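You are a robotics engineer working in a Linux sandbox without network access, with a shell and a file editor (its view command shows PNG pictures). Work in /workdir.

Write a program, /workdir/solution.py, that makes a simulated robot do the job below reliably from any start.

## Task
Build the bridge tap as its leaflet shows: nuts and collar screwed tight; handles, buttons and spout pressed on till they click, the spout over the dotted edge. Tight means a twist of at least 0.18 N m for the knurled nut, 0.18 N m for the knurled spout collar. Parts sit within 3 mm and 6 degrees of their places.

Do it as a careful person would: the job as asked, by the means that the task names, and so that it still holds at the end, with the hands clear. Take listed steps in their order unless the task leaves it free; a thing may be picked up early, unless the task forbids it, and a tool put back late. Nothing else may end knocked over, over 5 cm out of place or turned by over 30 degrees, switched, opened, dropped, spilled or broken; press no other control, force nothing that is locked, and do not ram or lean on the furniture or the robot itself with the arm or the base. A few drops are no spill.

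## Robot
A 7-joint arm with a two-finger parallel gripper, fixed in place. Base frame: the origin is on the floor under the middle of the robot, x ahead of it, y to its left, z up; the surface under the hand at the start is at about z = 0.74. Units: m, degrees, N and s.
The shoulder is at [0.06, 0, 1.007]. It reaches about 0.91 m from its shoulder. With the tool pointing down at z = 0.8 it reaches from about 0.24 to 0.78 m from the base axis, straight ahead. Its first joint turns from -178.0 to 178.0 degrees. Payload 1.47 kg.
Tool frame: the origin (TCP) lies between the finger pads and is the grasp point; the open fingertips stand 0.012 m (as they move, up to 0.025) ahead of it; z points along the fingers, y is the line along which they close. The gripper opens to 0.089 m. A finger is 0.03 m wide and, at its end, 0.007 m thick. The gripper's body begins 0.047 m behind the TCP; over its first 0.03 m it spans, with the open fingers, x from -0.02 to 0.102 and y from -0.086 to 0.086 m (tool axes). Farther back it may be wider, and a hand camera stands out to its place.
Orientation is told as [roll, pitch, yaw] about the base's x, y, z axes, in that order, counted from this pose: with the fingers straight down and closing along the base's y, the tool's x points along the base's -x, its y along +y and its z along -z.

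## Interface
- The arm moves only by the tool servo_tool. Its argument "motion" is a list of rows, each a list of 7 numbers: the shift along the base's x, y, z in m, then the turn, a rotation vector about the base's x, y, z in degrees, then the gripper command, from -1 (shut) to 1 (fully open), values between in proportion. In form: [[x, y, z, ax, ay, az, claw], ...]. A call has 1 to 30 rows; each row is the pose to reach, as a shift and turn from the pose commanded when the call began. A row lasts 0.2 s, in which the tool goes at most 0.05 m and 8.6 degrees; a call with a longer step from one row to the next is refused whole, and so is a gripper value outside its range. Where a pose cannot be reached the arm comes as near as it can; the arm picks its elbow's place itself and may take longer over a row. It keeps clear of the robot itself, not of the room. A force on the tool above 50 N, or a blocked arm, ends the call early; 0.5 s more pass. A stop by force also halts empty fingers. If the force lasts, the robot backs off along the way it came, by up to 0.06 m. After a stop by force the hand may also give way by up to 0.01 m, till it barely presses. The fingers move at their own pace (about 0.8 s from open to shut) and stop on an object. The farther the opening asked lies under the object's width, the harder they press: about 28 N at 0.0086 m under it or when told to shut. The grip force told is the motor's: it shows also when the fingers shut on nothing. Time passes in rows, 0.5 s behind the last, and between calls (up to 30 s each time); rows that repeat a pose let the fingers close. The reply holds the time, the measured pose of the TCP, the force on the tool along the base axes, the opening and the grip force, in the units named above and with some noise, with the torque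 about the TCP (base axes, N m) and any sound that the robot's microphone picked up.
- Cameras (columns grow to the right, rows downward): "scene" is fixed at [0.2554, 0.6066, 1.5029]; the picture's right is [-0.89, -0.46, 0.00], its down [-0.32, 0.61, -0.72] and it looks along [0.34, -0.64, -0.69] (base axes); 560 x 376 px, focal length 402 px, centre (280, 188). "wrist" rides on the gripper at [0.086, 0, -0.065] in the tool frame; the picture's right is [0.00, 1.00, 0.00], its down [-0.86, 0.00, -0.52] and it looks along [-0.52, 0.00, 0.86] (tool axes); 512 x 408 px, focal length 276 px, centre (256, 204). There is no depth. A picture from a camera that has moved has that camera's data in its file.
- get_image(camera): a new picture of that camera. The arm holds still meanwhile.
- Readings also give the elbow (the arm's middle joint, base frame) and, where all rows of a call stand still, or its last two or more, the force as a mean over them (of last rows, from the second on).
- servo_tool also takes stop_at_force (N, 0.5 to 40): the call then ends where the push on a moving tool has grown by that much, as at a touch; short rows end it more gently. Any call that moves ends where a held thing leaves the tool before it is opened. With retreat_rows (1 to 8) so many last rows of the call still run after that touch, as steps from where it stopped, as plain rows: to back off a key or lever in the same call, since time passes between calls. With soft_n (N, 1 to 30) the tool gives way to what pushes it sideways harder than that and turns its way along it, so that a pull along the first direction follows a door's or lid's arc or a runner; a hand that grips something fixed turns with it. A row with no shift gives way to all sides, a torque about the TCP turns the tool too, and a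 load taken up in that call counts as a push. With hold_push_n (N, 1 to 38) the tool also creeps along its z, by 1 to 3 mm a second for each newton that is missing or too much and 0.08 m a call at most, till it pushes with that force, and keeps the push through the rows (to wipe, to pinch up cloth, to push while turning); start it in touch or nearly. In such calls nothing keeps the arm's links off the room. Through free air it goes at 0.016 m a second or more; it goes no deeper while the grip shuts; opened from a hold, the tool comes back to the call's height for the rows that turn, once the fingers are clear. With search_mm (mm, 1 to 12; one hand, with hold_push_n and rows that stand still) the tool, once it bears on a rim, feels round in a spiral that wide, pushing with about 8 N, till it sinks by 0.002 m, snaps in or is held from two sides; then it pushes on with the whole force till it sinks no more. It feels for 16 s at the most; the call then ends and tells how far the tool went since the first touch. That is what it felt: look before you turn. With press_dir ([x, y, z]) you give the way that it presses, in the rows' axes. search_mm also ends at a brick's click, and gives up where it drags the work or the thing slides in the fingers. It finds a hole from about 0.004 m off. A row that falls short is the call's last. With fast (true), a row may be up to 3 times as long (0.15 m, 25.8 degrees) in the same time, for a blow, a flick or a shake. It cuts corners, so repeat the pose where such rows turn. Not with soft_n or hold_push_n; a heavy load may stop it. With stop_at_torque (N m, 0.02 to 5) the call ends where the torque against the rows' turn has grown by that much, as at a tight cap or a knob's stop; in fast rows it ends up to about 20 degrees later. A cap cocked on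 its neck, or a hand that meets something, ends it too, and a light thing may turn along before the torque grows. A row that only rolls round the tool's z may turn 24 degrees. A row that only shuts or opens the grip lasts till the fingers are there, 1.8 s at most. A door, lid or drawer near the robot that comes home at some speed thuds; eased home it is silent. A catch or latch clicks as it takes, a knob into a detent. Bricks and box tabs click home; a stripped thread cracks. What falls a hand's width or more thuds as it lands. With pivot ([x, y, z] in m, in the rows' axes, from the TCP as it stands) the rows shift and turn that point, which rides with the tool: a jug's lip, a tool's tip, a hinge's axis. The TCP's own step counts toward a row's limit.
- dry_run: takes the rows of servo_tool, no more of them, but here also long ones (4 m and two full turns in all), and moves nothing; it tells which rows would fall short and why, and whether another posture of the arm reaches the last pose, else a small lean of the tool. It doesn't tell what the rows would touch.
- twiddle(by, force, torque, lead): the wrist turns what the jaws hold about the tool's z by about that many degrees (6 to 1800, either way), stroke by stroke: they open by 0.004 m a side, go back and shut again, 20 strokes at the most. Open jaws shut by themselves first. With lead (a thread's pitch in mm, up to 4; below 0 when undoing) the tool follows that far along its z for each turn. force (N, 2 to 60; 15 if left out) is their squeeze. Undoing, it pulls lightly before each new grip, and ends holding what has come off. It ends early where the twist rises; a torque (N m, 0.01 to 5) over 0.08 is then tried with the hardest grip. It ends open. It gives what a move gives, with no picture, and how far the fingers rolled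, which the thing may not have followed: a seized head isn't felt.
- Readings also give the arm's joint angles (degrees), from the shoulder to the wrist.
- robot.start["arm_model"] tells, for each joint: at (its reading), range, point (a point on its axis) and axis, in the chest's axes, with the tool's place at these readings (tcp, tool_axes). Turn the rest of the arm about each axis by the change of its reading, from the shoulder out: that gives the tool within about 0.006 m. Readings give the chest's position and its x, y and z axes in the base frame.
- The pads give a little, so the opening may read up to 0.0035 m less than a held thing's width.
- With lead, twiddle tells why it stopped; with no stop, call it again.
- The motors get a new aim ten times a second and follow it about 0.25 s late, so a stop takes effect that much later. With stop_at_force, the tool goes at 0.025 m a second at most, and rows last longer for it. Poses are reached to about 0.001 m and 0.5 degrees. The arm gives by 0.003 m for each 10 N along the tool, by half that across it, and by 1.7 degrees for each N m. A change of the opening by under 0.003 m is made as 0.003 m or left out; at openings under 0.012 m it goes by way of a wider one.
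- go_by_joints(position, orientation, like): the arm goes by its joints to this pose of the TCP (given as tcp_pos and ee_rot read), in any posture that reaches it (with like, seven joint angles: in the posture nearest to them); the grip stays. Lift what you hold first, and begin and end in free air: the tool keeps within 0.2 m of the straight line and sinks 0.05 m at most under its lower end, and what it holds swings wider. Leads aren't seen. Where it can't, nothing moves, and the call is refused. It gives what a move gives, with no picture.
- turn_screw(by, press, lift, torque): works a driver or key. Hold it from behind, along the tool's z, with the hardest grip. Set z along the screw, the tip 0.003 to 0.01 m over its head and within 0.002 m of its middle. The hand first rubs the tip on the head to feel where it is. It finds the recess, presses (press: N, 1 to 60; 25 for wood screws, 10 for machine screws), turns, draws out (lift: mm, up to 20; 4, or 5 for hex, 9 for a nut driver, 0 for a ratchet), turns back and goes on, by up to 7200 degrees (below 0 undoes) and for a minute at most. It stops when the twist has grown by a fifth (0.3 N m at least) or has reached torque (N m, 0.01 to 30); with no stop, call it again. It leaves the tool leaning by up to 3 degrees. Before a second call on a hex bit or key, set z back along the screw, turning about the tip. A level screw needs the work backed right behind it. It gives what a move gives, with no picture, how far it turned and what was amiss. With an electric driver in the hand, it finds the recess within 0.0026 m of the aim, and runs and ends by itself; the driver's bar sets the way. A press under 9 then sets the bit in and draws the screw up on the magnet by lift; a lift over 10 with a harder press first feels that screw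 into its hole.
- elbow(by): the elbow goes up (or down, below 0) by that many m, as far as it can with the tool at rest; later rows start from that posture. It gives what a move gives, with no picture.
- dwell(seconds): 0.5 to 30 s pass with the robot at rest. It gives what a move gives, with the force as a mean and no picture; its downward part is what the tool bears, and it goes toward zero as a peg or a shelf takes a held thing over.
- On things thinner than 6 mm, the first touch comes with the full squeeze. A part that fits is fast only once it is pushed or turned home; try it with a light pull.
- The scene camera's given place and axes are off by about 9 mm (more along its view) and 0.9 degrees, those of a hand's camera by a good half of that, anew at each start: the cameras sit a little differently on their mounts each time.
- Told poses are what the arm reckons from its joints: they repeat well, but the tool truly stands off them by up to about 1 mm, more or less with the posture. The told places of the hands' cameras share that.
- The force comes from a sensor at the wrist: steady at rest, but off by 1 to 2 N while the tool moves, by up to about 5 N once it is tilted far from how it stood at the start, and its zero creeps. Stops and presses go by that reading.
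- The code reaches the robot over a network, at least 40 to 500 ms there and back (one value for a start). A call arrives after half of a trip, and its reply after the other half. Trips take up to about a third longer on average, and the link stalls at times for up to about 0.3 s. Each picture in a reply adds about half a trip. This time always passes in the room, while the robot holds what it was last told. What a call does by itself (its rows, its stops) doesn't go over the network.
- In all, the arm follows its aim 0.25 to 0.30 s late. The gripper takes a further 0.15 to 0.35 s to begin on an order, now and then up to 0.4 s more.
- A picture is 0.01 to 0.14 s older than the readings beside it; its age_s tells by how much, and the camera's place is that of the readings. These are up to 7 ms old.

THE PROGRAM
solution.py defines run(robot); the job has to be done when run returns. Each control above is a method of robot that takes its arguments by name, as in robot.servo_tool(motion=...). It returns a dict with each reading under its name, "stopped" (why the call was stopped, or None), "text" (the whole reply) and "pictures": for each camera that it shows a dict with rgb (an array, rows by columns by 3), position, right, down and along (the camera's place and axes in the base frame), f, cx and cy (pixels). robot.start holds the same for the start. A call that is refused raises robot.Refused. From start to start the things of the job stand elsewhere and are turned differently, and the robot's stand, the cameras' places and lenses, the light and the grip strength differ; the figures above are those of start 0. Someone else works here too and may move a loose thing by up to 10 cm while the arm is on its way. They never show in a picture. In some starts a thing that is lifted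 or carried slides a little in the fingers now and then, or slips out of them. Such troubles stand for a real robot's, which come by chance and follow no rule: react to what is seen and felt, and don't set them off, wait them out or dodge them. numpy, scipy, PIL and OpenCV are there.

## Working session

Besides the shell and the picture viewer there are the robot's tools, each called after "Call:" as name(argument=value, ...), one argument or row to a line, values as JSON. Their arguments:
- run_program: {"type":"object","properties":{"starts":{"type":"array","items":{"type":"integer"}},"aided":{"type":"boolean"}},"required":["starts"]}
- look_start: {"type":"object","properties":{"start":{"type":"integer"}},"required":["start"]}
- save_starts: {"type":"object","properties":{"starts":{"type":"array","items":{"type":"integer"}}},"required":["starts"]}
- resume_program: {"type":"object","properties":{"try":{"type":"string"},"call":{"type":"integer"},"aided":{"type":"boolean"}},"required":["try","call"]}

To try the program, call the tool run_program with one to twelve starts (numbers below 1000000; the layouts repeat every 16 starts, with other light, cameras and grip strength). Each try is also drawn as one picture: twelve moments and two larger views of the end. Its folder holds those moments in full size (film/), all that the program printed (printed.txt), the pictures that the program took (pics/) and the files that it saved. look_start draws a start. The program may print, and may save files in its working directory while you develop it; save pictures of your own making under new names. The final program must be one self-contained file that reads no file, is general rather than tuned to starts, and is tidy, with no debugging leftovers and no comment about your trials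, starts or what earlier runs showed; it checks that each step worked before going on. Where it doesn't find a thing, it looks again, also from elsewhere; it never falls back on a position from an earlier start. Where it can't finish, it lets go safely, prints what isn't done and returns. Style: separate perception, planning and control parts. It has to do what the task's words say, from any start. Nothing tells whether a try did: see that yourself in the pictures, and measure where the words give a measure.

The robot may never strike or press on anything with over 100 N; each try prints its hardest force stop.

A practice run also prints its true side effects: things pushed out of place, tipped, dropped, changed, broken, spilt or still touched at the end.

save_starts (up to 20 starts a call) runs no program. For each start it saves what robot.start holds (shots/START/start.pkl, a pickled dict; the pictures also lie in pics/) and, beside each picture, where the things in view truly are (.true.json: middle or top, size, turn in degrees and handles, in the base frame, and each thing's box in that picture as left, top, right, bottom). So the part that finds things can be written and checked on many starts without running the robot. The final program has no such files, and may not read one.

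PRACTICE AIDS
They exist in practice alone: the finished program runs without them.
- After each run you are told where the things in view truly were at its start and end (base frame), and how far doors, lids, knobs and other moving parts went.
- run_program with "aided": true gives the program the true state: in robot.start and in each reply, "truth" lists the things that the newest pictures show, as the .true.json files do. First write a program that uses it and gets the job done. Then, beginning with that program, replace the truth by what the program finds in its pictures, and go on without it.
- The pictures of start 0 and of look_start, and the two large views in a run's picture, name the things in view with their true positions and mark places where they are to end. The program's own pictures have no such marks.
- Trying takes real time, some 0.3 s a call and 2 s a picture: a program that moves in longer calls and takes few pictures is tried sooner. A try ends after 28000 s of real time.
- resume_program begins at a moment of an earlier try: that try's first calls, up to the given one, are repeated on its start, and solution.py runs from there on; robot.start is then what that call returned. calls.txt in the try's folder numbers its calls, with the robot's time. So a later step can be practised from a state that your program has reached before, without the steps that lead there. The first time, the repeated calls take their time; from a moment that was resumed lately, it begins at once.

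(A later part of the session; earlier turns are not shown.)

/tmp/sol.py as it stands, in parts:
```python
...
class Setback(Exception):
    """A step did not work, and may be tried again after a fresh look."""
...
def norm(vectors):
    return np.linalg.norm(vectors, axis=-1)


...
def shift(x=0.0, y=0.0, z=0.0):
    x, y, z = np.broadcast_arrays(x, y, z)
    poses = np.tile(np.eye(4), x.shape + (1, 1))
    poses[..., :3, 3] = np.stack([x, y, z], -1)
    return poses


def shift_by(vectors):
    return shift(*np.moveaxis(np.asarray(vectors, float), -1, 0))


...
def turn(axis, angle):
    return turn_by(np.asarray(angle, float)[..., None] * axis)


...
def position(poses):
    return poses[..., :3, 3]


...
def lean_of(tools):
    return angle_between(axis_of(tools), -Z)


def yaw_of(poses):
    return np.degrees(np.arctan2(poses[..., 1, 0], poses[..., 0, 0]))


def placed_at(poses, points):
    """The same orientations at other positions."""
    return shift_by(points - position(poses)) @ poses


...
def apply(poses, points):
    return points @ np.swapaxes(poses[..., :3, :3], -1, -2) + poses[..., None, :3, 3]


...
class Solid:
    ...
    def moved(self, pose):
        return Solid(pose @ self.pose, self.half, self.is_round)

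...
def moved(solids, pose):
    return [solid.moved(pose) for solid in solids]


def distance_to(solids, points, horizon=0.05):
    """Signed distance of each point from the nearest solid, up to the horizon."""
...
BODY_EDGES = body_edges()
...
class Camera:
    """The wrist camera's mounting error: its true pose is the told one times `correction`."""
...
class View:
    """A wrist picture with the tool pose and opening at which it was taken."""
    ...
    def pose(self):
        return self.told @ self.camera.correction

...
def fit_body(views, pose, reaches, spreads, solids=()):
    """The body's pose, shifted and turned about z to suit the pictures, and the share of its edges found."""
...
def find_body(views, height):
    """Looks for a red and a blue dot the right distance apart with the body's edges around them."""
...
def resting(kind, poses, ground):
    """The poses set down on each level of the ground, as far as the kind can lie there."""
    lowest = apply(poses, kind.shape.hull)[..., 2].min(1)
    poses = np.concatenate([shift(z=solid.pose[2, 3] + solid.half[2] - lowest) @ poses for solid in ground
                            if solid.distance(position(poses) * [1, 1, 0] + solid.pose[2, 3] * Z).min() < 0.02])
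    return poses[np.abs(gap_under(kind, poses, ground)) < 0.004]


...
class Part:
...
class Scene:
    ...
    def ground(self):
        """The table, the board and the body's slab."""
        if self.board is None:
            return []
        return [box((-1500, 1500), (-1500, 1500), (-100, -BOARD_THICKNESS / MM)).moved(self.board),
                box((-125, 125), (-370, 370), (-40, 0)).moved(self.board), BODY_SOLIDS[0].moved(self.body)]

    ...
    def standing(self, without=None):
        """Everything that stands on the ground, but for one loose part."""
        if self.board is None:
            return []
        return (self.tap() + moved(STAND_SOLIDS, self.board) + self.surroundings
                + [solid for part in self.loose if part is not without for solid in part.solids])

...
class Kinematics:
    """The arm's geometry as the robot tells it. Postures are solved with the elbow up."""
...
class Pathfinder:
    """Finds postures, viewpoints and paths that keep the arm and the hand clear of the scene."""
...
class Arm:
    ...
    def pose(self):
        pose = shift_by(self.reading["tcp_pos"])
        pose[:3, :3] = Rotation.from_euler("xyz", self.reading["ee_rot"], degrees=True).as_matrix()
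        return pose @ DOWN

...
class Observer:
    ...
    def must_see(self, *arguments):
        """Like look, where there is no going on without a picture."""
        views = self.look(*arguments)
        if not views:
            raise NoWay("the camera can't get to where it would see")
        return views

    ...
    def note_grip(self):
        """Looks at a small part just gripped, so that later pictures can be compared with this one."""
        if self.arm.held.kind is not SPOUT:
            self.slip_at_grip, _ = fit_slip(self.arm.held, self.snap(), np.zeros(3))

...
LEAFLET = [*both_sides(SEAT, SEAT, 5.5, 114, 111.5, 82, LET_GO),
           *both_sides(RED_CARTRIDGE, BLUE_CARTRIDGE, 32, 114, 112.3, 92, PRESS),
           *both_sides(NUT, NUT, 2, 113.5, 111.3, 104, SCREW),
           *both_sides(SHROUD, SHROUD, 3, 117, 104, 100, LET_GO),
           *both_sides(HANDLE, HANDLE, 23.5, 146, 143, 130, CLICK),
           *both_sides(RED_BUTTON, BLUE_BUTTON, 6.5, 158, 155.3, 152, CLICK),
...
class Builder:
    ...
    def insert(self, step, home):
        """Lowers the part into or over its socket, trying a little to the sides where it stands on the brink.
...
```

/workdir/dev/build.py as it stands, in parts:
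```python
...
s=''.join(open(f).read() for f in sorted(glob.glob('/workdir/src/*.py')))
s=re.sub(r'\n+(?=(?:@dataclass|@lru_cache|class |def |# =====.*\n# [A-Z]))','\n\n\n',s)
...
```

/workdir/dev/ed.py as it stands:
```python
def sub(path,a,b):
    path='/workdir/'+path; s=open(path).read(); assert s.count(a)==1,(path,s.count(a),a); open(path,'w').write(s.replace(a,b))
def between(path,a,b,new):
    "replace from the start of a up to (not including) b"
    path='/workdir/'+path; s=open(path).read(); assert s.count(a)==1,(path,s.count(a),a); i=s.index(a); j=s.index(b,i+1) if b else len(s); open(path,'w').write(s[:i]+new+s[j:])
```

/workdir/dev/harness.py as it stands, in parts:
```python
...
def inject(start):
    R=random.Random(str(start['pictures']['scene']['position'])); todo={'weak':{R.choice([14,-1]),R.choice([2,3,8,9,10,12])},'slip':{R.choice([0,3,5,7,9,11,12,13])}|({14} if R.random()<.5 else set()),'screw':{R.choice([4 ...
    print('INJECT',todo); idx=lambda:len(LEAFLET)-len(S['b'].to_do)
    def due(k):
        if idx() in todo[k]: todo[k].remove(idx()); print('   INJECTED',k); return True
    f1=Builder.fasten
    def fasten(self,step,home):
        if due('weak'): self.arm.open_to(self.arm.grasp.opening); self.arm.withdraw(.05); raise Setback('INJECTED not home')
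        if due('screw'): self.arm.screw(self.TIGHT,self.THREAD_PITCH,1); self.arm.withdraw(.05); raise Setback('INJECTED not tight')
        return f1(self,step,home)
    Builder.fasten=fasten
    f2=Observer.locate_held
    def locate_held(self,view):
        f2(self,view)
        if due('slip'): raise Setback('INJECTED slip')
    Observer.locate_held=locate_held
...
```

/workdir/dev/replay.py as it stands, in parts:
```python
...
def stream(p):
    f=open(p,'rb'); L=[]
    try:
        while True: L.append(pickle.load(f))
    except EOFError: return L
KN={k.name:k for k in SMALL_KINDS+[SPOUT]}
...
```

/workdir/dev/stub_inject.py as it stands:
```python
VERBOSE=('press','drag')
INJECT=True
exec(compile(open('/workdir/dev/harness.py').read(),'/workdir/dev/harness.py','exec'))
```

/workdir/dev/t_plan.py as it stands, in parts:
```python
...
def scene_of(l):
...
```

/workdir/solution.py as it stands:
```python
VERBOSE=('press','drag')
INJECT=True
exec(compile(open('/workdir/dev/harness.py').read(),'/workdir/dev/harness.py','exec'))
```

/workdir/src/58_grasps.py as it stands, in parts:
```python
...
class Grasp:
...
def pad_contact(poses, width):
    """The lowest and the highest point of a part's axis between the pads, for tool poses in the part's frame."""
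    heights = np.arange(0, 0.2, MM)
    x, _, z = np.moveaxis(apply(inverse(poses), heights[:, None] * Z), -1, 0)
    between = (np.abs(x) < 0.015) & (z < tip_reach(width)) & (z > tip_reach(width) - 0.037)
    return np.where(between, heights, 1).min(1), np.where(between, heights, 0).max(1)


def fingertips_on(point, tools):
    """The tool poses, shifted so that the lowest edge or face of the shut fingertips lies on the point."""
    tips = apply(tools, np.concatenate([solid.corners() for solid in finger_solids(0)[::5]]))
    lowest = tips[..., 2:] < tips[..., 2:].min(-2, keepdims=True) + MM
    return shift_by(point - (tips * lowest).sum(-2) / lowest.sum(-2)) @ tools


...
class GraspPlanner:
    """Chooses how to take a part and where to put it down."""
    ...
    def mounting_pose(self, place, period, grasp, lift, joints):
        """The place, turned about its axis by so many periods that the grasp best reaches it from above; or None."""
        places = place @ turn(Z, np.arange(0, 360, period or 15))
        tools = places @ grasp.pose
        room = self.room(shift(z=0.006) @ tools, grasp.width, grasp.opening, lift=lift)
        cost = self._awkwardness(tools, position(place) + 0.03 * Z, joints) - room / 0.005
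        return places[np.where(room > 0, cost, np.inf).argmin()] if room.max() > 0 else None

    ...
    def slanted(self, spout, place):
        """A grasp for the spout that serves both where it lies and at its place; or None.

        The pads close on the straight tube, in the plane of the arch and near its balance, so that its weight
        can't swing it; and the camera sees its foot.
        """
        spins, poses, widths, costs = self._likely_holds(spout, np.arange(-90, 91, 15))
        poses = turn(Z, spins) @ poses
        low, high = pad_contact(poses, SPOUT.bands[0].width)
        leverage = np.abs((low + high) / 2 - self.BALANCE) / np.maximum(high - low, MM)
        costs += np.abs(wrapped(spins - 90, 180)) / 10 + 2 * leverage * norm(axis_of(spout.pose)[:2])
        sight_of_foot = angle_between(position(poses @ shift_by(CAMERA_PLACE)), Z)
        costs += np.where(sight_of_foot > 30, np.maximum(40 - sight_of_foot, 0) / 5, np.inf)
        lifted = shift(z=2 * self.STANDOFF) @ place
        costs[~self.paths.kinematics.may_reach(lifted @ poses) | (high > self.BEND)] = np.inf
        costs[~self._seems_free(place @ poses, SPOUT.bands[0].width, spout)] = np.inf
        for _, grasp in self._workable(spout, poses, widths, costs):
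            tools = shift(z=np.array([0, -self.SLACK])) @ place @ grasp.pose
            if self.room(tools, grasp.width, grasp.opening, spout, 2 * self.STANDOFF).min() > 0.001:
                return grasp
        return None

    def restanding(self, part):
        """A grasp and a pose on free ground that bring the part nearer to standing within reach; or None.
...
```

```bash
cd /workdir; cat > /tmp/e.py <<'E'
import sys; sys.path.insert(0,'/workdir/dev')
from ed import *
f='src/80_observer.py'
between(f,'''    def locate_body(self, view):''','''    def note_grip(self):''','''    def _hiding(self, views, body):
        """The mounted parts and the held one, which hide some of the body in those pictures."""
        return ([solid for part in self.scene.mounted for solid in moved(part.solids, body)]
                + [solid for view in views for solid in moved(self.arm.held.solids, view.tool)])

    def locate_body(self, view):
        """Refines the body's pose on one picture, taken from the working posture; tells whether that bore it out."""
        body, share = fit_body([view], self.scene.body, (4, 3, 2, 1.5), (0.002, 0.002, 0.0001, 0.5),
                               self._hiding([view], self.scene.body))
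        if share > 0.3:
            self.scene.body = body
        return share > 0.3

    def relocate_body(self):
        """Looks for the body where it was and anywhere near, in case it has been moved."""
        before = self.scene.body
        views = self.must_see(position(before), 0.36, 15, 3)
        guesses = [shift(z=before[2, 3] - guess[2, 3]) @ guess
                   for guess in (before, find_body(views, before[2, 3])) if guess is not None]
        body, share = max((fit_body(views, guess, (6, 4, 2, 1.5), (0.008, 0.008, 0.0001, 3), self._hiding(views, guess))
                           for guess in guesses), key=lambda fit: fit[1])
        if share < 0.28:
            raise Setback("the tap's body is not to be seen")
        if norm(apply(body, BODY_EDGES[0]) - apply(before, BODY_EDGES[0])).max() > 0.003:
            self.scene.body = body

''')
E
python3 /tmp/e.py; python3 dev/build.py /tmp/sol.py; cd dev;  cat > t_y.py <<'E'
from replay import *
import gc
for p in sorted(glob.glob('/workdir/runs/03*_start*')):
    if not os.path.exists(p+'/shots.pkl'): continue
    S=stream(p+'/shots.pkl'); T=[s for s in S if s['tag'].endswith('relocate_body')]
    for i in range(0,len(T)-2,3):
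        cam=Camera(); cam.correction=T[i]['corr']; V=[View(s,cam,s['tool'],s['opening']) for s in T[i:i+3]]; B=T[i]['body']
        held=Part(KN[T[i]['held'][0]],T[i]['held'][1]); out=[]
        for off in(0,.004,.015,.05):
            G=shift(off,off/2)@B
            hid=[s for st in LEAFLET[:T[i]['step']] for s in moved(Part(st.kind,st.place).solids,G)]+[s for v in V for s in moved(held.solids,v.tool)]
            b,sh=fit_body(V,G,(6,4,2,1.5),(.008,.008,.0001,3),hid); out.append('%.2f/%.1f'%(sh,norm(apply(b,BODY_EDGES[0])-apply(B,BODY_EDGES[0])).max()*1e3))
        print(p[-12:],T[i]['held'][0],out,find_body(V,B[2,3]) is not None)
    del S; gc.collect()
E
OMP_NUM_THREADS=1 python3 t_y.py
```

```text
undefined set()
unused ['run', '_']
foreign attrs on own objects set()
2637 lines; long: 0
035_start172 spout ['0.42/0.8', '0.40/0.9', '0.12/20.2', '0.17/57.3'] False
```

```bash
cd /workdir/dev; cat > t_x.py <<'E'
from t_plan import *
R=np.random.default_rng(1)
def desc(g):
    lo,hi=pad_contact(g.pose[None],.02); return '%.0f°%.0f..%.0f'%(lean_of(g.pose),lo[0]*1e3,hi[0]*1e3)
for l in map(int,sys.argv[1:]):
    d,sc=scene_of(l); kin=Kinematics(d['start']); gp=GraspPlanner(Pathfinder(kin,sc)); sp=sc.loose[0]
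    home=sc.body@LEAFLET[-1].place; sc.loose=[sp]; sc.mounted=[Part(s.kind,s.place) for s in LEAFLET[:-1]]; msg=''; t0=time.time()
    g=gp.slanted(sp,home); msg+='stand:'+(desc(g) if g else 'none'); P0=sp.pose
    for side in(0,90,-90):
      for k in range(3 if side else 1):
        while side:
            P=sc.board@shift(R.uniform(-.25,.15),R.uniform(-.4,.4),0)@turn(Z,R.uniform(0,360))@turn(X,side)@shift_by(-SPOUT.shape.middle); Q=resting(SPOUT,P[None],sc.ground())
            if len(Q) and distance_to(sc.standing(sp),apply(Q[0],SPOUT.skin)).min()>.005: sp.pose=Q[0]; break
        msg+=' %+d:'%(side/90)
        for m in range(4):
            g=gp.slanted(sp,home) if side or m else None
            if g: msg+=desc(g); break
            r=gp.restanding(sp)
            if not r: msg+='NONE'; break
            sp.pose=r[1]; msg+='r'
        else: msg+='FAIL'
    sp.pose=shift(z=.004)@home; top=placed_at(turn(Z,yaw_of(sp.pose))@ARCH_TOP,position(sp.pose@ARCH_TOP))
    for lean in (0,15,-15,30,-30,45,-45):
        if gp.mounting_pose(top,180,Grasp(fingertips_on(np.zeros(3),turn(X,lean)@DOWN),0,0),.04,np.zeros(7)) is not None: break
    else: lean='NONE'
    print(l,msg,'arch',lean,'%.0fs'%(time.time()-t0),flush=True)
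E
(OMP_NUM_THREADS=1 timeout 570 python3 t_x.py 0 4 5 7 8 > /tmp/a.txt 2>&1 &) ; OMP_NUM_THREADS=1 timeout 570 python3 t_x.py 10 11 12 14 15; sleep 20; cat /tmp/a.txt
```

```text
10 stand:30°101..139 +0:r30°106..129 +1:r30°101..117 +1:rr30°101..117 +1:30°106..129 -1:45°120..133 -1:NONE -1:NONE arch 15 6s
11 stand:45°91..131 +0:r60°116..138 +1:60°124..132 +1:45°108..141 +1:60°124..132 -1:45°108..148 -1:r30°121..135 -1:45°117..133 arch 0 4s
12 stand:30°101..139 +0:r30°121..135 +1:r30°119..135 +1:60°112..138 +1:60°116..138 -1:45°120..133 -1:r60°116..138 -1:45°108..148 arch 0 7s
14 stand:30°104..139 +0:r30°121..135 +1:60°112..138 +1:60°116..138 +1:60°116..138 -1:r30°121..135 -1:60°121..132 -1:45°120..133 arch 0 6s
15 stand:30°101..139 +0:r60°116..138 +1:60°116..138 +1:45°108..148 +1:60°121..132 -1:45°108..148 -1:45°120..133 -1:r60°116..138 arch 0 6s
0 stand:30°101..139 +0:r60°116..138 +1:60°116..138 +1:45°108..148 +1:60°116..138 -1:r60°116..138 -1:r30°121..135 -1:45°120..133 arch 0 6s
4 stand:30°101..128 +0:r45°117..133 +1:30°106..129 +1:30°112..146 +1:30°106..129 -1:45°108..148 -1:r45°117..133 -1:45°117..133 arch 0 5s
5 stand:45°91..131 +0:r60°116..138 +1:rrrrFAIL +1:60°112..138 +1:rrrrFAIL -1:45°120..133 -1:r60°116..138 -1:45°108..148 arch 0 7s
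7 stand:30°101..139 +0:r60°116..138 +1:45°108..148 +1:45°117..133 +1:30°119..135 -1:r60°116..138 -1:60°121..132 -1:45°120..133 arch 0 6s
8 stand:45°91..131 +0:r45°120..133 +1:60°116..138 +1:45°108..148 +1:60°124..132 -1:45°108..148 -1:45°120..133 -1:r60°116..138 arch 0 7s
```

```bash
cd /workdir; cat > /tmp/e.py <<'E'
import sys; sys.path.insert(0,'/workdir/dev')
from ed import *
f='src/58_grasps.py'
sub(f,'np.maximum(40 - sight_of_foot, 0) / 5, np.inf)','np.maximum(lean_of(poses) - 45, 0) / 5, np.inf)')
E
python3 /tmp/e.py; grep -n -A3 "^def lean_of" src/10_geometry.py; cd dev; (OMP_NUM_THREADS=1 timeout 570 python3 t_x.py 0 4 5 7 8 > /tmp/a.txt 2>&1 &) ; OMP_NUM_THREADS=1 timeout 570 python3 t_x.py 10 11 12 14 15; sleep 10; cat /tmp/a.txt
```

```text
68:def lean_of(tools):
69-    return angle_between(axis_of(tools), -Z)
70-
71-
10 stand:30°101..139 +0:r30°106..129 +1:r30°101..117 +1:rr30°101..117 +1:30°106..129 -1:45°120..133 -1:NONE -1:NONE arch 15 7s
11 stand:45°91..131 +0:r45°117..133 +1:45°125..133 +1:45°108..141 +1:45°125..133 -1:45°108..148 -1:r30°121..135 -1:45°117..133 arch 0 4s
12 stand:30°101..139 +0:r30°121..135 +1:r30°119..135 +1:45°108..148 +1:45°123..141 -1:45°120..133 -1:r45°120..133 -1:45°108..148 arch 0 7s
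14 stand:30°104..139 +0:r30°121..135 +1:45°108..148 +1:45°117..133 +1:30°119..135 -1:r30°121..135 -1:60°121..132 -1:45°120..133 arch 0 6s
15 stand:30°101..139 +0:r45°120..133 +1:45°135..150 +1:45°108..148 +1:45°125..133 -1:45°108..148 -1:45°120..133 -1:r45°120..133 arch 0 7s
0 stand:30°112..146 +0:r45°117..133 +1:30°119..135 +1:45°108..148 +1:30°119..135 -1:r45°117..133 -1:r30°121..135 -1:45°120..133 arch 0 6s
4 stand:30°112..146 +0:r45°117..133 +1:30°106..129 +1:30°112..146 +1:30°106..129 -1:45°108..148 -1:r45°117..133 -1:45°117..133 arch 0 5s
5 stand:45°91..131 +0:r45°120..133 +1:rrrrFAIL +1:60°112..138 +1:rrrrFAIL -1:45°120..133 -1:r45°120..133 -1:45°108..148 arch 0 8s
7 stand:30°101..139 +0:r30°119..135 +1:45°108..148 +1:45°117..133 +1:30°119..135 -1:r30°119..135 -1:60°121..132 -1:45°120..133 arch 0 6s
8 stand:45°91..131 +0:r45°120..133 +1:45°120..133 +1:45°108..148 +1:45°125..133 -1:45°108..148 -1:45°120..133 -1:r45°120..133 arch 0 6s
```

```bash
cd /workdir; cat > /tmp/e.py <<'E'
import sys; sys.path.insert(0,'/workdir/dev')
from ed import *
f='src/58_grasps.py'
sub(f,'np.abs((low + high) / 2 - self.BALANCE) / np.maximum','(np.abs((low + high) / 2 - self.BALANCE) + 0.01) / np.maximum')
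E
python3 /tmp/e.py; cd dev; (OMP_NUM_THREADS=1 timeout 570 python3 t_x.py 0 1 2 3 4 5 6 7 8 > /tmp/a.txt 2>&1 &) ; OMP_NUM_THREADS=1 timeout 570 python3 t_x.py 9 10 11 12 13 14 15; sleep 20; cat /tmp/a.txt; cd ..; python3 dev/build.py /tmp/sol.py
```

```text
9 stand:30°112..146 +0:r30°119..135 +1:45°123..141 +1:45°108..148 +1:45°123..141 -1:r45°123..141 -1:r45°117..133 -1:45°117..133 arch 0 7s
10 stand:30°101..139 +0:r30°106..129 +1:r30°101..117 +1:rr30°101..117 +1:rrrrFAIL -1:rr30°119..135 -1:r45°117..133 -1:45°108..148 arch 15 10s
11 stand:45°91..131 +0:r45°117..133 +1:r60°124..132 +1:45°108..141 +1:45°125..133 -1:45°117..133 -1:r45°117..133 -1:45°108..148 arch 0 5s
12 stand:30°101..139 +0:r30°119..135 +1:45°108..148 +1:45°117..133 +1:45°123..141 -1:r30°119..135 -1:60°121..132 -1:45°117..133 arch 0 5s
13 stand:45°91..131 +0:r45°117..133 +1:60°124..132 +1:30°112..146 +1:45°125..133 -1:45°108..148 -1:45°117..133 -1:r45°123..141 arch 0 5s
14 stand:30°104..139 +0:r30°119..135 +1:45°117..133 +1:r45°123..141 +1:45°123..141 -1:45°117..133 -1:45°117..133 -1:45°117..133 arch 0 5s
15 stand:30°101..139 +0:r45°123..141 +1:45°108..148 +1:45°108..148 +1:45°117..133 -1:45°108..148 -1:45°108..148 -1:45°117..133 arch 0 7s
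0 stand:30°112..146 +0:r45°117..133 +1:45°123..141 +1:45°108..148 +1:45°123..141 -1:r45°117..133 -1:r30°119..135 -1:45°117..133 arch 0 6s
1 stand:45°91..131 +0:r45°117..133 +1:45°123..141 +1:45°108..148 +1:30°119..135 -1:45°108..148 -1:r45°117..133 -1:45°117..133 arch 0 6s
2 stand:30°101..139 +0:r45°123..141 +1:r30°119..135 +1:45°108..148 +1:45°123..141 -1:45°117..133 -1:r45°123..141 -1:45°108..148 arch 0 6s
3 stand:45°91..131 +0:r45°123..141 +1:45°108..148 +1:45°117..133 +1:45°123..141 -1:r30°119..135 -1:60°121..132 -1:45°117..133 arch 0 6s
4 stand:30°112..146 +0:r45°117..133 +1:60°124..132 +1:30°112..146 +1:45°125..133 -1:45°108..148 -1:45°117..133 -1:r45°117..133 arch 0 5s
5 stand:45°91..131 +0:r45°123..141 +1:rrrrFAIL +1:rrrrFAIL +1:rrrrFAIL -1:30°119..135 -1:45°117..133 -1:45°117..133 arch 0 8s
6 stand:30°101..139 +0:r45°123..141 +1:45°108..148 +1:45°108..148 +1:45°123..141 -1:45°108..148 -1:45°117..133 -1:30°121..135 arch 0 6s
7 stand:30°101..139 +0:r45°123..141 +1:r30°119..135 +1:r30°119..135 +1:45°117..133 -1:45°117..133 -1:45°117..133 -1:45°117..133 arch 0 7s
8 stand:45°91..131 +0:r45°117..133 +1:45°125..133 +1:30°119..135 +1:r30°119..135 -1:45°117..133 -1:45°108..148 -1:60°121..132 arch 0 7s
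undefined set()
unused ['_', 'run']
foreign attrs on own objects set()
2637 lines; long: 0
```

```bash
cd /workdir; sed -i "s/todo={'weak':{R.choice(\[14,-1\]),/todo={'weak':{R.choice([14,14,-1]),/" dev/harness.py; grep -c "14,14,-1" dev/harness.py; cp dev/stub_inject.py solution.py; rm -rf /tmp/src_bak036; cp -r src /tmp/src_bak036
```

```text
1
```

Call:
run_program(
  starts=[202,218,200,204,208,212],
  aided=true,
)

```text
start 202: the program ran to its end; ended at 965 s after 529 calls; force stops 0; side effects: none; picture: runs/036_start202/film.png
truly, at the start (base frame, m): valve seat middle [0.548, -0.073, 0.757], turned 24.0 degrees; red tap cartridge middle [0.619, 0.408, 0.779], turned -13.0 degrees; valve shroud middle [0.708, 0.138, 0.765], turned -88.0 degrees; valve seat middle [0.505, 0.348, 0.757], turned 129.0 degrees; blue tap cartridge middle [0.782, 0.042, 0.752], turned 92.0 degrees; valve shroud middle [0.691, 0.387, 0.765], turned 107.0 degrees; spout bush middle [0.499, -0.025, 0.758], turned -137.0 degrees; knurled nut middle [0.742, -0.126, 0.755], turned -79.0 degrees; cross handle middle [0.654, -0.061, 0.766], turned -84.0 degrees; red index button middle [0.561, 0.519, 0.76], turned -119.0 degrees; knurled nut middle [0.719, 0.547, 0.758], turned -151.0 degrees; cross handle middle [0.605, 0.465, 0.766], turned 90.0 degrees; blue index button middle [0.741, -0.179, 0.748], turned -23.0 degrees; knurled spout collar middle [0.603, -0.13, 0.762], turned 120.0 degrees; swan neck spout middle [0.522, 0.465, 0.863], turned 180.0 degrees
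truly, at the end (base frame, m): red tap cartridge middle [0.604, 0.103, 0.871], turned -48.0 degrees; valve shroud middle [0.702, 0.132, 0.765], turned -87.0 degrees; blue tap cartridge middle [0.602, 0.282, 0.871], turned 88.0 degrees; valve shroud middle [0.682, 0.381, 0.765], turned 107.0 degrees; spout bush middle [0.495, -0.034, 0.758], turned -136.0 degrees; knurled nut middle [0.604, 0.103, 0.862], turned -71.0 degrees; cross handle middle [0.651, -0.067, 0.766], turned -83.0 degrees; red index button middle [0.55, 0.512, 0.76], turned -118.0 degrees; knurled nut middle [0.708, 0.542, 0.758], turned -150.0 degrees; cross handle middle [0.595, 0.458, 0.766], turned 91.0 degrees; blue index button middle [0.742, -0.181, 0.748], turned -20.0 degrees; knurled spout collar middle [0.601, -0.137, 0.762], turned 121.0 degrees; swan neck spout middle [0.547, 0.35, 0.859], turned 33.0 degrees; tap body middle [0.603, 0.193, 0.814], turned 91.0 degrees; tap kit board middle [0.603, 0.193, 0.808], turned 91.0 degrees; tap leaflet middle [0.344, 0.293, 0.873], turned 87.0 degrees
mounted 5 retries 5 ['stopped, as the arm keeps meeting something; not done: knurled nut (blue side), valve shroud (red si']  t964 rss536

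start 218: the program ran to its end; ended at 2895 s after 1293 calls; force stops 0; side effects: none; picture: runs/036_start218/film.png
truly, at the start (base frame, m): valve seat middle [0.548, -0.073, 0.757], turned 24.0 degrees; red tap cartridge middle [0.619, 0.408, 0.779], turned -13.0 degrees; valve shroud middle [0.708, 0.138, 0.765], turned -88.0 degrees; valve seat middle [0.505, 0.348, 0.757], turned 129.0 degrees; blue tap cartridge middle [0.782, 0.042, 0.752], turned 92.0 degrees; valve shroud middle [0.691, 0.387, 0.765], turned 107.0 degrees; spout bush middle [0.499, -0.025, 0.758], turned -137.0 degrees; knurled nut middle [0.742, -0.126, 0.755], turned -79.0 degrees; cross handle middle [0.654, -0.061, 0.766], turned -84.0 degrees; red index button middle [0.561, 0.519, 0.76], turned -119.0 degrees; knurled nut middle [0.719, 0.547, 0.758], turned -151.0 degrees; cross handle middle [0.605, 0.465, 0.766], turned 90.0 degrees; blue index button middle [0.741, -0.179, 0.748], turned -23.0 degrees; knurled spout collar middle [0.603, -0.13, 0.762], turned 120.0 degrees; swan neck spout middle [0.522, 0.465, 0.863], turned 180.0 degrees; tap leaflet middle [0.344, 0.293, 0.873], turned 87.0 degrees
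truly, at the end (base frame, m): valve shroud middle [0.61, 0.11, 0.865], turned -93.0 degrees; valve shroud middle [0.609, 0.289, 0.865], turned 127.0 degrees; cross handle middle [0.61, 0.11, 0.896], turned -91.0 degrees; red index button middle [0.61, 0.11, 0.912], turned -176.0 degrees; cross handle middle [0.61, 0.29, 0.896], turned 91.0 degrees; blue index button middle [0.61, 0.29, 0.912], turned 17.0 degrees; knurled spout collar middle [0.61, 0.2, 0.876], turned 151.0 degrees; swan neck spout middle [0.665, 0.2, 0.955], turned 91.0 degrees; tap body middle [0.61, 0.2, 0.814], turned 90.0 degrees; tap kit board middle [0.61, 0.2, 0.808], turned 90.0 degrees; tap leaflet middle [0.344, 0.293, 0.873], turned 87.0 degrees
mounted 15 retries 4 []  t2894 rss539

start 200: the program ran to its end; ended at 2639 s after 1301 calls; force stops 0; side effects: none; picture: runs/036_start200/film.png
truly, at the start (base frame, m): valve seat middle [0.539, 0.153, 0.757], turned -138.0 degrees; red tap cartridge middle [0.668, -0.194, 0.779], turned -65.0 degrees; valve shroud middle [0.645, 0.185, 0.765], turned -90.0 degrees; valve seat middle [0.797, -0.059, 0.745], turned -43.0 degrees; blue tap cartridge middle [0.54, 0.247, 0.779], turned -120.0 degrees; valve shroud middle [0.783, -0.276, 0.76], turned 77.0 degrees; spout bush middle [0.735, 0.113, 0.758], turned -43.0 degrees; knurled nut middle [0.61, 0.258, 0.758], turned 100.0 degrees; cross handle middle [0.534, 0.005, 0.766], turned -122.0 degrees; red index button middle [0.535, -0.184, 0.76], turned -56.0 degrees; knurled nut middle [0.52, -0.12, 0.758], turned -28.0 degrees; cross handle middle [0.647, -0.28, 0.766], turned -99.0 degrees; blue index button middle [0.675, 0.255, 0.76], turned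 -107.0 degrees; knurled spout collar middle [0.725, 0.275, 0.762], turned -90.0 degrees; swan neck spout middle [0.728, -0.265, 0.863], turned 0.0 degrees; tap body middle [0.64, 0.0, 0.814], turned -90.0 degrees
truly, at the end (base frame, m): valve shroud middle [0.64, 0.09, 0.865], turned -95.0 degrees; valve shroud middle [0.641, -0.09, 0.865], turned 115.0 degrees; cross handle middle [0.64, 0.09, 0.896], turned -89.0 degrees; red index button middle [0.64, 0.09, 0.912], turned -17.0 degrees; cross handle middle [0.64, -0.09, 0.896], turned -91.0 degrees; blue index button middle [0.64, -0.09, 0.912], turned -131.0 degrees; knurled spout collar middle [0.64, 0.0, 0.876], turned -26.0 degrees; swan neck spout middle [0.585, 0.001, 0.955], turned -91.0 degrees; tap body middle [0.64, 0.0, 0.814], turned -90.0 degrees; tap kit board middle [0.64, 0.0, 0.808], turned -90.0 degrees
mounted 15 retries 6 []  t2638 rss570

start 204: the program ran to its end; ended at 2080 s after 1180 calls; force stops 0; side effects: none; picture: runs/036_start204/film.png
truly, at the start (base frame, m): valve seat middle [0.533, -0.023, 0.757], turned -6.0 degrees; red tap cartridge middle [0.743, -0.074, 0.779], turned -147.0 degrees; valve shroud middle [0.731, 0.226, 0.765], turned -8.0 degrees; valve seat middle [0.796, -0.033, 0.745], turned -43.0 degrees; blue tap cartridge middle [0.516, -0.076, 0.779], turned 4.0 degrees; valve shroud middle [0.809, -0.306, 0.753], turned -67.0 degrees; spout bush middle [0.754, 0.154, 0.758], turned 104.0 degrees; knurled nut middle [0.574, 0.245, 0.758], turned 27.0 degrees; cross handle middle [0.657, 0.314, 0.766], turned -60.0 degrees; red index button middle [0.599, -0.38, 0.76], turned 82.0 degrees; knurled nut middle [0.506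, -0.205, 0.754], turned -103.0 degrees; cross handle middle [0.569, -0.291, 0.766], turned 31.0 degrees; blue index button middle [0.538, 0.087, 0.76], turned -52.0 degrees; knurled spout collar middle [0.551, 0.18, 0.762], turned -129.0 degrees; swan neck spout middle [0.728, -0.315, 0.863], turned 0.0 degrees
truly, at the end (base frame, m): valve shroud middle [0.64, 0.04, 0.865], turned -19.0 degrees; valve shroud middle [0.64, -0.14, 0.865], turned -69.0 degrees; cross handle middle [0.64, -0.14, 0.896], turned -90.0 degrees; red index button middle [0.64, 0.04, 0.912], turned 121.0 degrees; cross handle middle [0.64, 0.04, 0.896], turned 91.0 degrees; blue index button middle [0.64, -0.14, 0.912], turned -113.0 degrees; knurled spout collar middle [0.64, -0.05, 0.876], turned -154.0 degrees; swan neck spout middle [0.585, -0.05, 0.955], turned -90.0 degrees; tap body middle [0.64, -0.05, 0.814], turned -90.0 degrees; tap kit board middle [0.64, -0.05, 0.808], turned -90.0 degrees
mounted 15 retries 5 []  t2079 rss539

start 208: the program ran to its end; ended at 2199 s after 1217 calls; force stops 0; side effects: none; picture: runs/036_start208/film.png
truly, at the start (base frame, m): valve seat middle [0.549, 0.146, 0.757], turned -179.0 degrees; red tap cartridge middle [0.799, -0.166, 0.758], turned 110.0 degrees; valve shroud middle [0.545, 0.048, 0.765], turned 19.0 degrees; valve seat middle [0.727, -0.039, 0.757], turned -33.0 degrees; blue tap cartridge middle [0.589, 0.36, 0.752], turned 178.0 degrees; valve shroud middle [0.554, -0.292, 0.765], turned 172.0 degrees; spout bush middle [0.76, 0.092, 0.758], turned -122.0 degrees; knurled nut middle [0.674, 0.127, 0.758], turned 166.0 degrees; cross handle middle [0.645, 0.215, 0.766], turned -90.0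 degrees; red index button middle [0.66, -0.416, 0.76], turned 18.0 degrees; knurled nut middle [0.535, -0.375, 0.758], turned -111.0 degrees; cross handle middle [0.669, -0.318, 0.766], turned 162.0 degrees; blue index button middle [0.563, 0.274, 0.76], turned -131.0 degrees; knurled spout collar middle [0.598, 0.135, 0.762], turned -175.0 degrees; swan neck spout middle [0.728, -0.315, 0.863], turned 0.0 degrees; tap body middle [0.64, -0.05, 0.814], turned -90.0 degrees
truly, at the end (base frame, m): valve shroud middle [0.641, 0.039, 0.865], turned -59.0 degrees; valve shroud middle [0.639, -0.14, 0.865], turned -173.0 degrees; cross handle middle [0.64, 0.04, 0.896], turned -89.0 degrees; red index button middle [0.64, 0.04, 0.912], turned -154.0 degrees; cross handle middle [0.64, -0.14, 0.896], turned -90.0 degrees; blue index button middle [0.64, -0.14, 0.912], turned -177.0 degrees; knurled spout collar middle [0.64, -0.05, 0.876], turned 170.0 degrees; swan neck spout middle [0.585, -0.048, 0.955], turned -92.0 degrees; tap body middle [0.64, -0.05, 0.814], turned -90.0 degrees; tap kit board middle [0.64, -0.05, 0.808], turned -90.0 degrees; tap leaflet middle [0.915, -0.025, 0.873], turned -91.0 degrees
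mounted 15 retries 4 []  t2199 rss625

start 212: the program ran to its end; ended at 3573 s after 1797 calls; force stops 2, the hardest at 101 N; side effects: wt body was pushed out of place; picture: runs/036_start212/film.png
truly, at the start (base frame, m): valve seat middle [0.656, 0.022, 0.757], turned 91.0 degrees; red tap cartridge middle [0.754, -0.218, 0.779], turned 99.0 degrees; valve shroud middle [0.522, -0.097, 0.765], turned -89.0 degrees; valve seat middle [0.571, -0.415, 0.757], turned -34.0 degrees; blue tap cartridge middle [0.609, 0.062, 0.779], turned -90.0 degrees; valve shroud middle [0.63, -0.316, 0.765], turned 85.0 degrees; spout bush middle [0.714, 0.063, 0.758], turned 115.0 degrees; knurled nut middle [0.528, 0.174, 0.758], turned 105.0 degrees; cross handle middle [0.536, 0.024, 0.766], turned -19.0 degrees; red index button middle [0.527, -0.266, 0.76], turned -59.0 degrees; knurled nut middle [0.54, -0.516, 0.758], turned -67.0 degrees; cross handle middle [0.782, -0.291, 0.757], turned 53.0 degrees; blue index button middle [0.611, 0.259, 0.748], turned 87.0 degrees; knurled spout collar middle [0.725, 0.125, 0.762], turned -90.0 degrees; swan neck spout middle [0.728, -0.415, 0.863], turned 0.0 degrees; tap body middle [0.64, -0.15, 0.814], turned -90.0 degrees
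truly, at the end (base frame, m): valve shroud middle [0.616, -0.183, 0.864], turned -49.0 degrees; valve shroud middle [0.794, -0.149, 0.855], turned -103.0 degrees; spout bush middle [0.643, 0.106, 0.758], turned 138.0 degrees; cross handle middle [0.618, -0.184, 0.895], turned 12.0 degrees; red index button middle [0.261, -0.16, 0.748], turned -158.0 degrees; cross handle middle [0.794, -0.149, 0.886], turned 101.0 degrees; blue index button middle [0.552, 0.374, 0.748], turned 32.0 degrees; knurled spout collar middle [0.604, 0.214, 0.762], turned -67.0 degrees; swan neck spout middle [0.806, -0.319, 0.86], turned 30.0 degrees; tap body middle [0.702, -0.167, 0.808], turned 11.0 degrees; tap leaflet middle [0.946, -0.187, 0.873], turned -87.0 degrees; tap kit board middle [0.624, -0.096, 0.808], turned -71.0 degrees
mounted 10 retries 14 ['stopped, as the arm keeps meeting something; not done: red button (red side), blue button (blue side']  t3573 rss589
```

```bash
cd /workdir; grep -v '^      ' runs/036_start202/log.txt | tail -45 | cut -c1-250
```

```text
#492 895s hindrance(<knurled nut [725.4 547.2 759. ] tilt 0 b5.2 s0.75 e0>, restanding) ->  
#492 895s restanding(<knurled nut [725.4 547.2 759. ] tilt 0 b5.2 s0.75 e0>) ->  
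#492 895s restanding(<knurled nut [725.4 547.2 759. ] tilt 0 b5.2 s0.75 e0>) ->  
#492 895s hindrance(<knurled nut [725.4 547.2 759. ] tilt 0 b5.2 s0.75 e0>, restanding) ->  
#492 895s restanding(<knurled nut [725.4 547.2 759. ] tilt 0 b5.2 s0.75 e0>) ->  
#492 895s restanding(<knurled nut [725.4 547.2 759. ] tilt 0 b5.2 s0.75 e0>) ->  
#492 895s hindrance(<knurled nut [725.4 547.2 759. ] tilt 0 b5.2 s0.75 e0>, restanding) ->  
#492 895s dragging(<knurled nut [725.4 547.2 759. ] tilt 0 b5.2 s0.75 e0>) ->  
#492 895s dragging(<knurled nut [725.4 547.2 759. ] tilt 0 b5.2 s0.75 e0>) ->  
#492 895s hindrance(<knurled nut [725.4 547.2 759. ] tilt 0 b5.2 s0.75 e0>, dragging) ->  
trying again, as the knurled nut is out of reach
   #497 go_by_joints the arm was blocked (hand on something outside); the commanded pose is now the measured one [] 
#497 906s inspect(<knurled nut [725.4 547.2 759. ] tilt 0 b5.2 s0.75 e0>) !! a move fell short: the arm was blocked (hand on something outside); the commanded pose is now the measured one | tcp [682.4 484.7 868.4] w88.9 F[ 0. -2. -0.]
trying again, as a move fell short: the arm was blocked (hand on something outside); the commanded pose is now the measured one
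#510 925s inspect(<knurled nut [725.4 547.2 759. ] tilt 0 b5.2 s0.75 e0>) -> <knurled nut [712.4 546.4 759. ] tilt 0 b5.0 s0.78 e0> 
#510 925s upright(<knurled nut [712.4 546.4 759. ] tilt 0 b5.0 s0.78 e0>, 0.0020, ) ->  
#510 925s restanding(<knurled nut [712.4 546.4 759. ] tilt 0 b5.0 s0.78 e0>) ->  
#510 925s restanding(<knurled nut [712.4 546.4 759. ] tilt 0 b5.0 s0.78 e0>) ->  
#510 925s hindrance(<knurled nut [712.4 546.4 759. ] tilt 0 b5.0 s0.78 e0>, restanding) ->  
#510 925s restanding(<knurled nut [712.4 546.4 759. ] tilt 0 b5.0 s0.78 e0>) ->  
#510 925s restanding(<knurled nut [712.4 546.4 759. ] tilt 0 b5.0 s0.78 e0>) ->  
#510 925s hindrance(<knurled nut [712.4 546.4 759. ] tilt 0 b5.0 s0.78 e0>, restanding) ->  
#510 925s restanding(<knurled nut [712.4 546.4 759. ] tilt 0 b5.0 s0.78 e0>) ->  
#510 925s restanding(<knurled nut [712.4 546.4 759. ] tilt 0 b5.0 s0.78 e0>) ->  
#510 925s hindrance(<knurled nut [712.4 546.4 759. ] tilt 0 b5.0 s0.78 e0>, restanding) ->  
#510 925s dragging(<knurled nut [712.4 546.4 759. ] tilt 0 b5.0 s0.78 e0>) -> ([698.1 534.4 792.8] t132 y40, [-38.3 -32.1   0. ]) 
   #513 go_by_joints the arm was blocked; the commanded pose is now the measured one [] 
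#513 933s drag(<knurled nut [712.4 546.4 759. ] tilt 0 b5.0 s0.78 e0>, [698.1 534.4 792.8] t132 y40, [-38.3 -32.1   0. ]) !! a move fell short: the arm was blocked; the commanded pose is now the measured one | tcp [674.3 526.8 841. ] w0.0 F[ 0. -2. -
trying again, as a move fell short: the arm was blocked; the commanded pose is now the measured one
#525 950s inspect(<knurled nut [712.4 546.4 759. ] tilt 0 b5.0 s0.78 e0>) -> <knurled nut [712.5 546.5 759. ] tilt 0 b5.0 s0.79 e0>  cpu5
#525 950s upright(<knurled nut [712.5 546.5 759. ] tilt 0 b5.0 s0.79 e0>, 0.0020, ) ->  
#525 950s restanding(<knurled nut [712.5 546.5 759. ] tilt 0 b5.0 s0.79 e0>) ->  
#525 950s restanding(<knurled nut [712.5 546.5 759. ] tilt 0 b5.0 s0.79 e0>) ->  
#525 950s hindrance(<knurled nut [712.5 546.5 759. ] tilt 0 b5.0 s0.79 e0>, restanding) ->  
#525 950s restanding(<knurled nut [712.5 546.5 759. ] tilt 0 b5.0 s0.79 e0>) ->  
#525 950s restanding(<knurled nut [712.5 546.5 759. ] tilt 0 b5.0 s0.79 e0>) ->  
#525 950s hindrance(<knurled nut [712.5 546.5 759. ] tilt 0 b5.0 s0.79 e0>, restanding) ->  
#525 950s restanding(<knurled nut [712.5 546.5 759. ] tilt 0 b5.0 s0.79 e0>) ->  
#525 950s restanding(<knurled nut [712.5 546.5 759. ] tilt 0 b5.0 s0.79 e0>) ->  
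#525 950s hindrance(<knurled nut [712.5 546.5 759. ] tilt 0 b5.0 s0.79 e0>, restanding) ->  
#525 950s dragging(<knurled nut [712.5 546.5 759. ] tilt 0 b5.0 s0.79 e0>) -> ([698.2 534.5 792.9] t132 y40, [-38.3 -32.1   0. ]) 
   #527 go_by_joints the arm was blocked (forearm on something outside); the commanded pose is now the measured one [] 
#527 959s drag(<knurled nut [712.5 546.5 759. ] tilt 0 b5.0 s0.79 e0>, [698.2 534.5 792.9] t132 y40, [-38.3 -32.1   0. ]) !! a move fell short: the arm was blocked (forearm on something outside); the commanded pose is now the measured one | tcp [694.
trying again, as a move fell short: the arm was blocked (forearm on something outside); the commanded pose is now the measured one
stopped, as the arm keeps meeting something; not done: knurled nut (blue side), valve shroud (red side), valve shroud (blue side), cross handle (red side), cross handle (blue side), red button (red side), blue button (blue side), spout bush (middle),
```

```bash
cd /workdir; grep -v '^      ' runs/036_start212/log.txt | grep -n "trying\|mounted\|INJECT\|limit\|blocked\|heard: [^s]" | cut -c1-220
```

```text
1:INJECT {'weak': {8, 14}, 'slip': {11, 14}, 'screw': {5}}
14:mounted: valve seat (red side)
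26:mounted: valve seat (blue side)
46:mounted: red cartridge (red side)
59:mounted: blue cartridge (blue side)
71:mounted: knurled nut (red side)
80:   INJECTED screw
82:trying again, as INJECTED not tight
91:mounted: knurled nut (blue side)
103:mounted: valve shroud (red side)
121:mounted: valve shroud (blue side)
130:   INJECTED weak
131:trying again, as INJECTED not home
139:mounted: cross handle (red side)
143:trying again, as the hand met something on its way to the cross handle
173:trying again, as the spout is out of reach
192:mounted: cross handle (blue side)
198:trying again, as the hand met something on its way to the red button
202:trying again, as the hand met something on its way to the red button
206:trying again, as the hand met something on its way to the red button
210:trying again, as the hand met something on its way to the red button
214:trying again, as the hand met something on its way to the red button
218:trying again, as the hand met something on its way to the red button
272:trying again, as the red button won't stand
300:   #1757 go_by_joints the force on the tool passed its limit at 50 N (the readings are from after the stop); the commanded pose is now the measured one [] 
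301:#1757 3497s inspect(<valve seat [ 748.3 -124.   764.3] tilt 51 b2.6 s0.58 e34>) !! a move fell short: the force on the tool passed its limit at 50 N (the readings are from after the stop); the commanded pose is now t
302:trying again, as a move fell short: the force on the tool passed its limit at 50 N (the readings are from after the stop); the commanded pose is now the measured one
303:   #1759 servo_tool stopped in row 6: the arm was blocked (hand on something outside); the commanded pose is now the measured one [] 
304:trying again, as a move fell short: stopped in row 6: the arm was blocked (hand on something outside); the commanded pose is now the measured one
306:   #1795 go_by_joints the force on the tool passed its limit at 101 N (the readings are from after the stop); the commanded pose is now the measured one [] 
307:#1795 3568s inspect(<valve seat [ 748.3 -124.   764.3] tilt 51 b2.6 s0.58 e34>) !! a move fell short: the force on the tool passed its limit at 101 N (the readings are from after the stop); the commanded pose is now 
308:trying again, as a move fell short: the force on the tool passed its limit at 101 N (the readings are from after the stop); the commanded pose is now the measured one
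```

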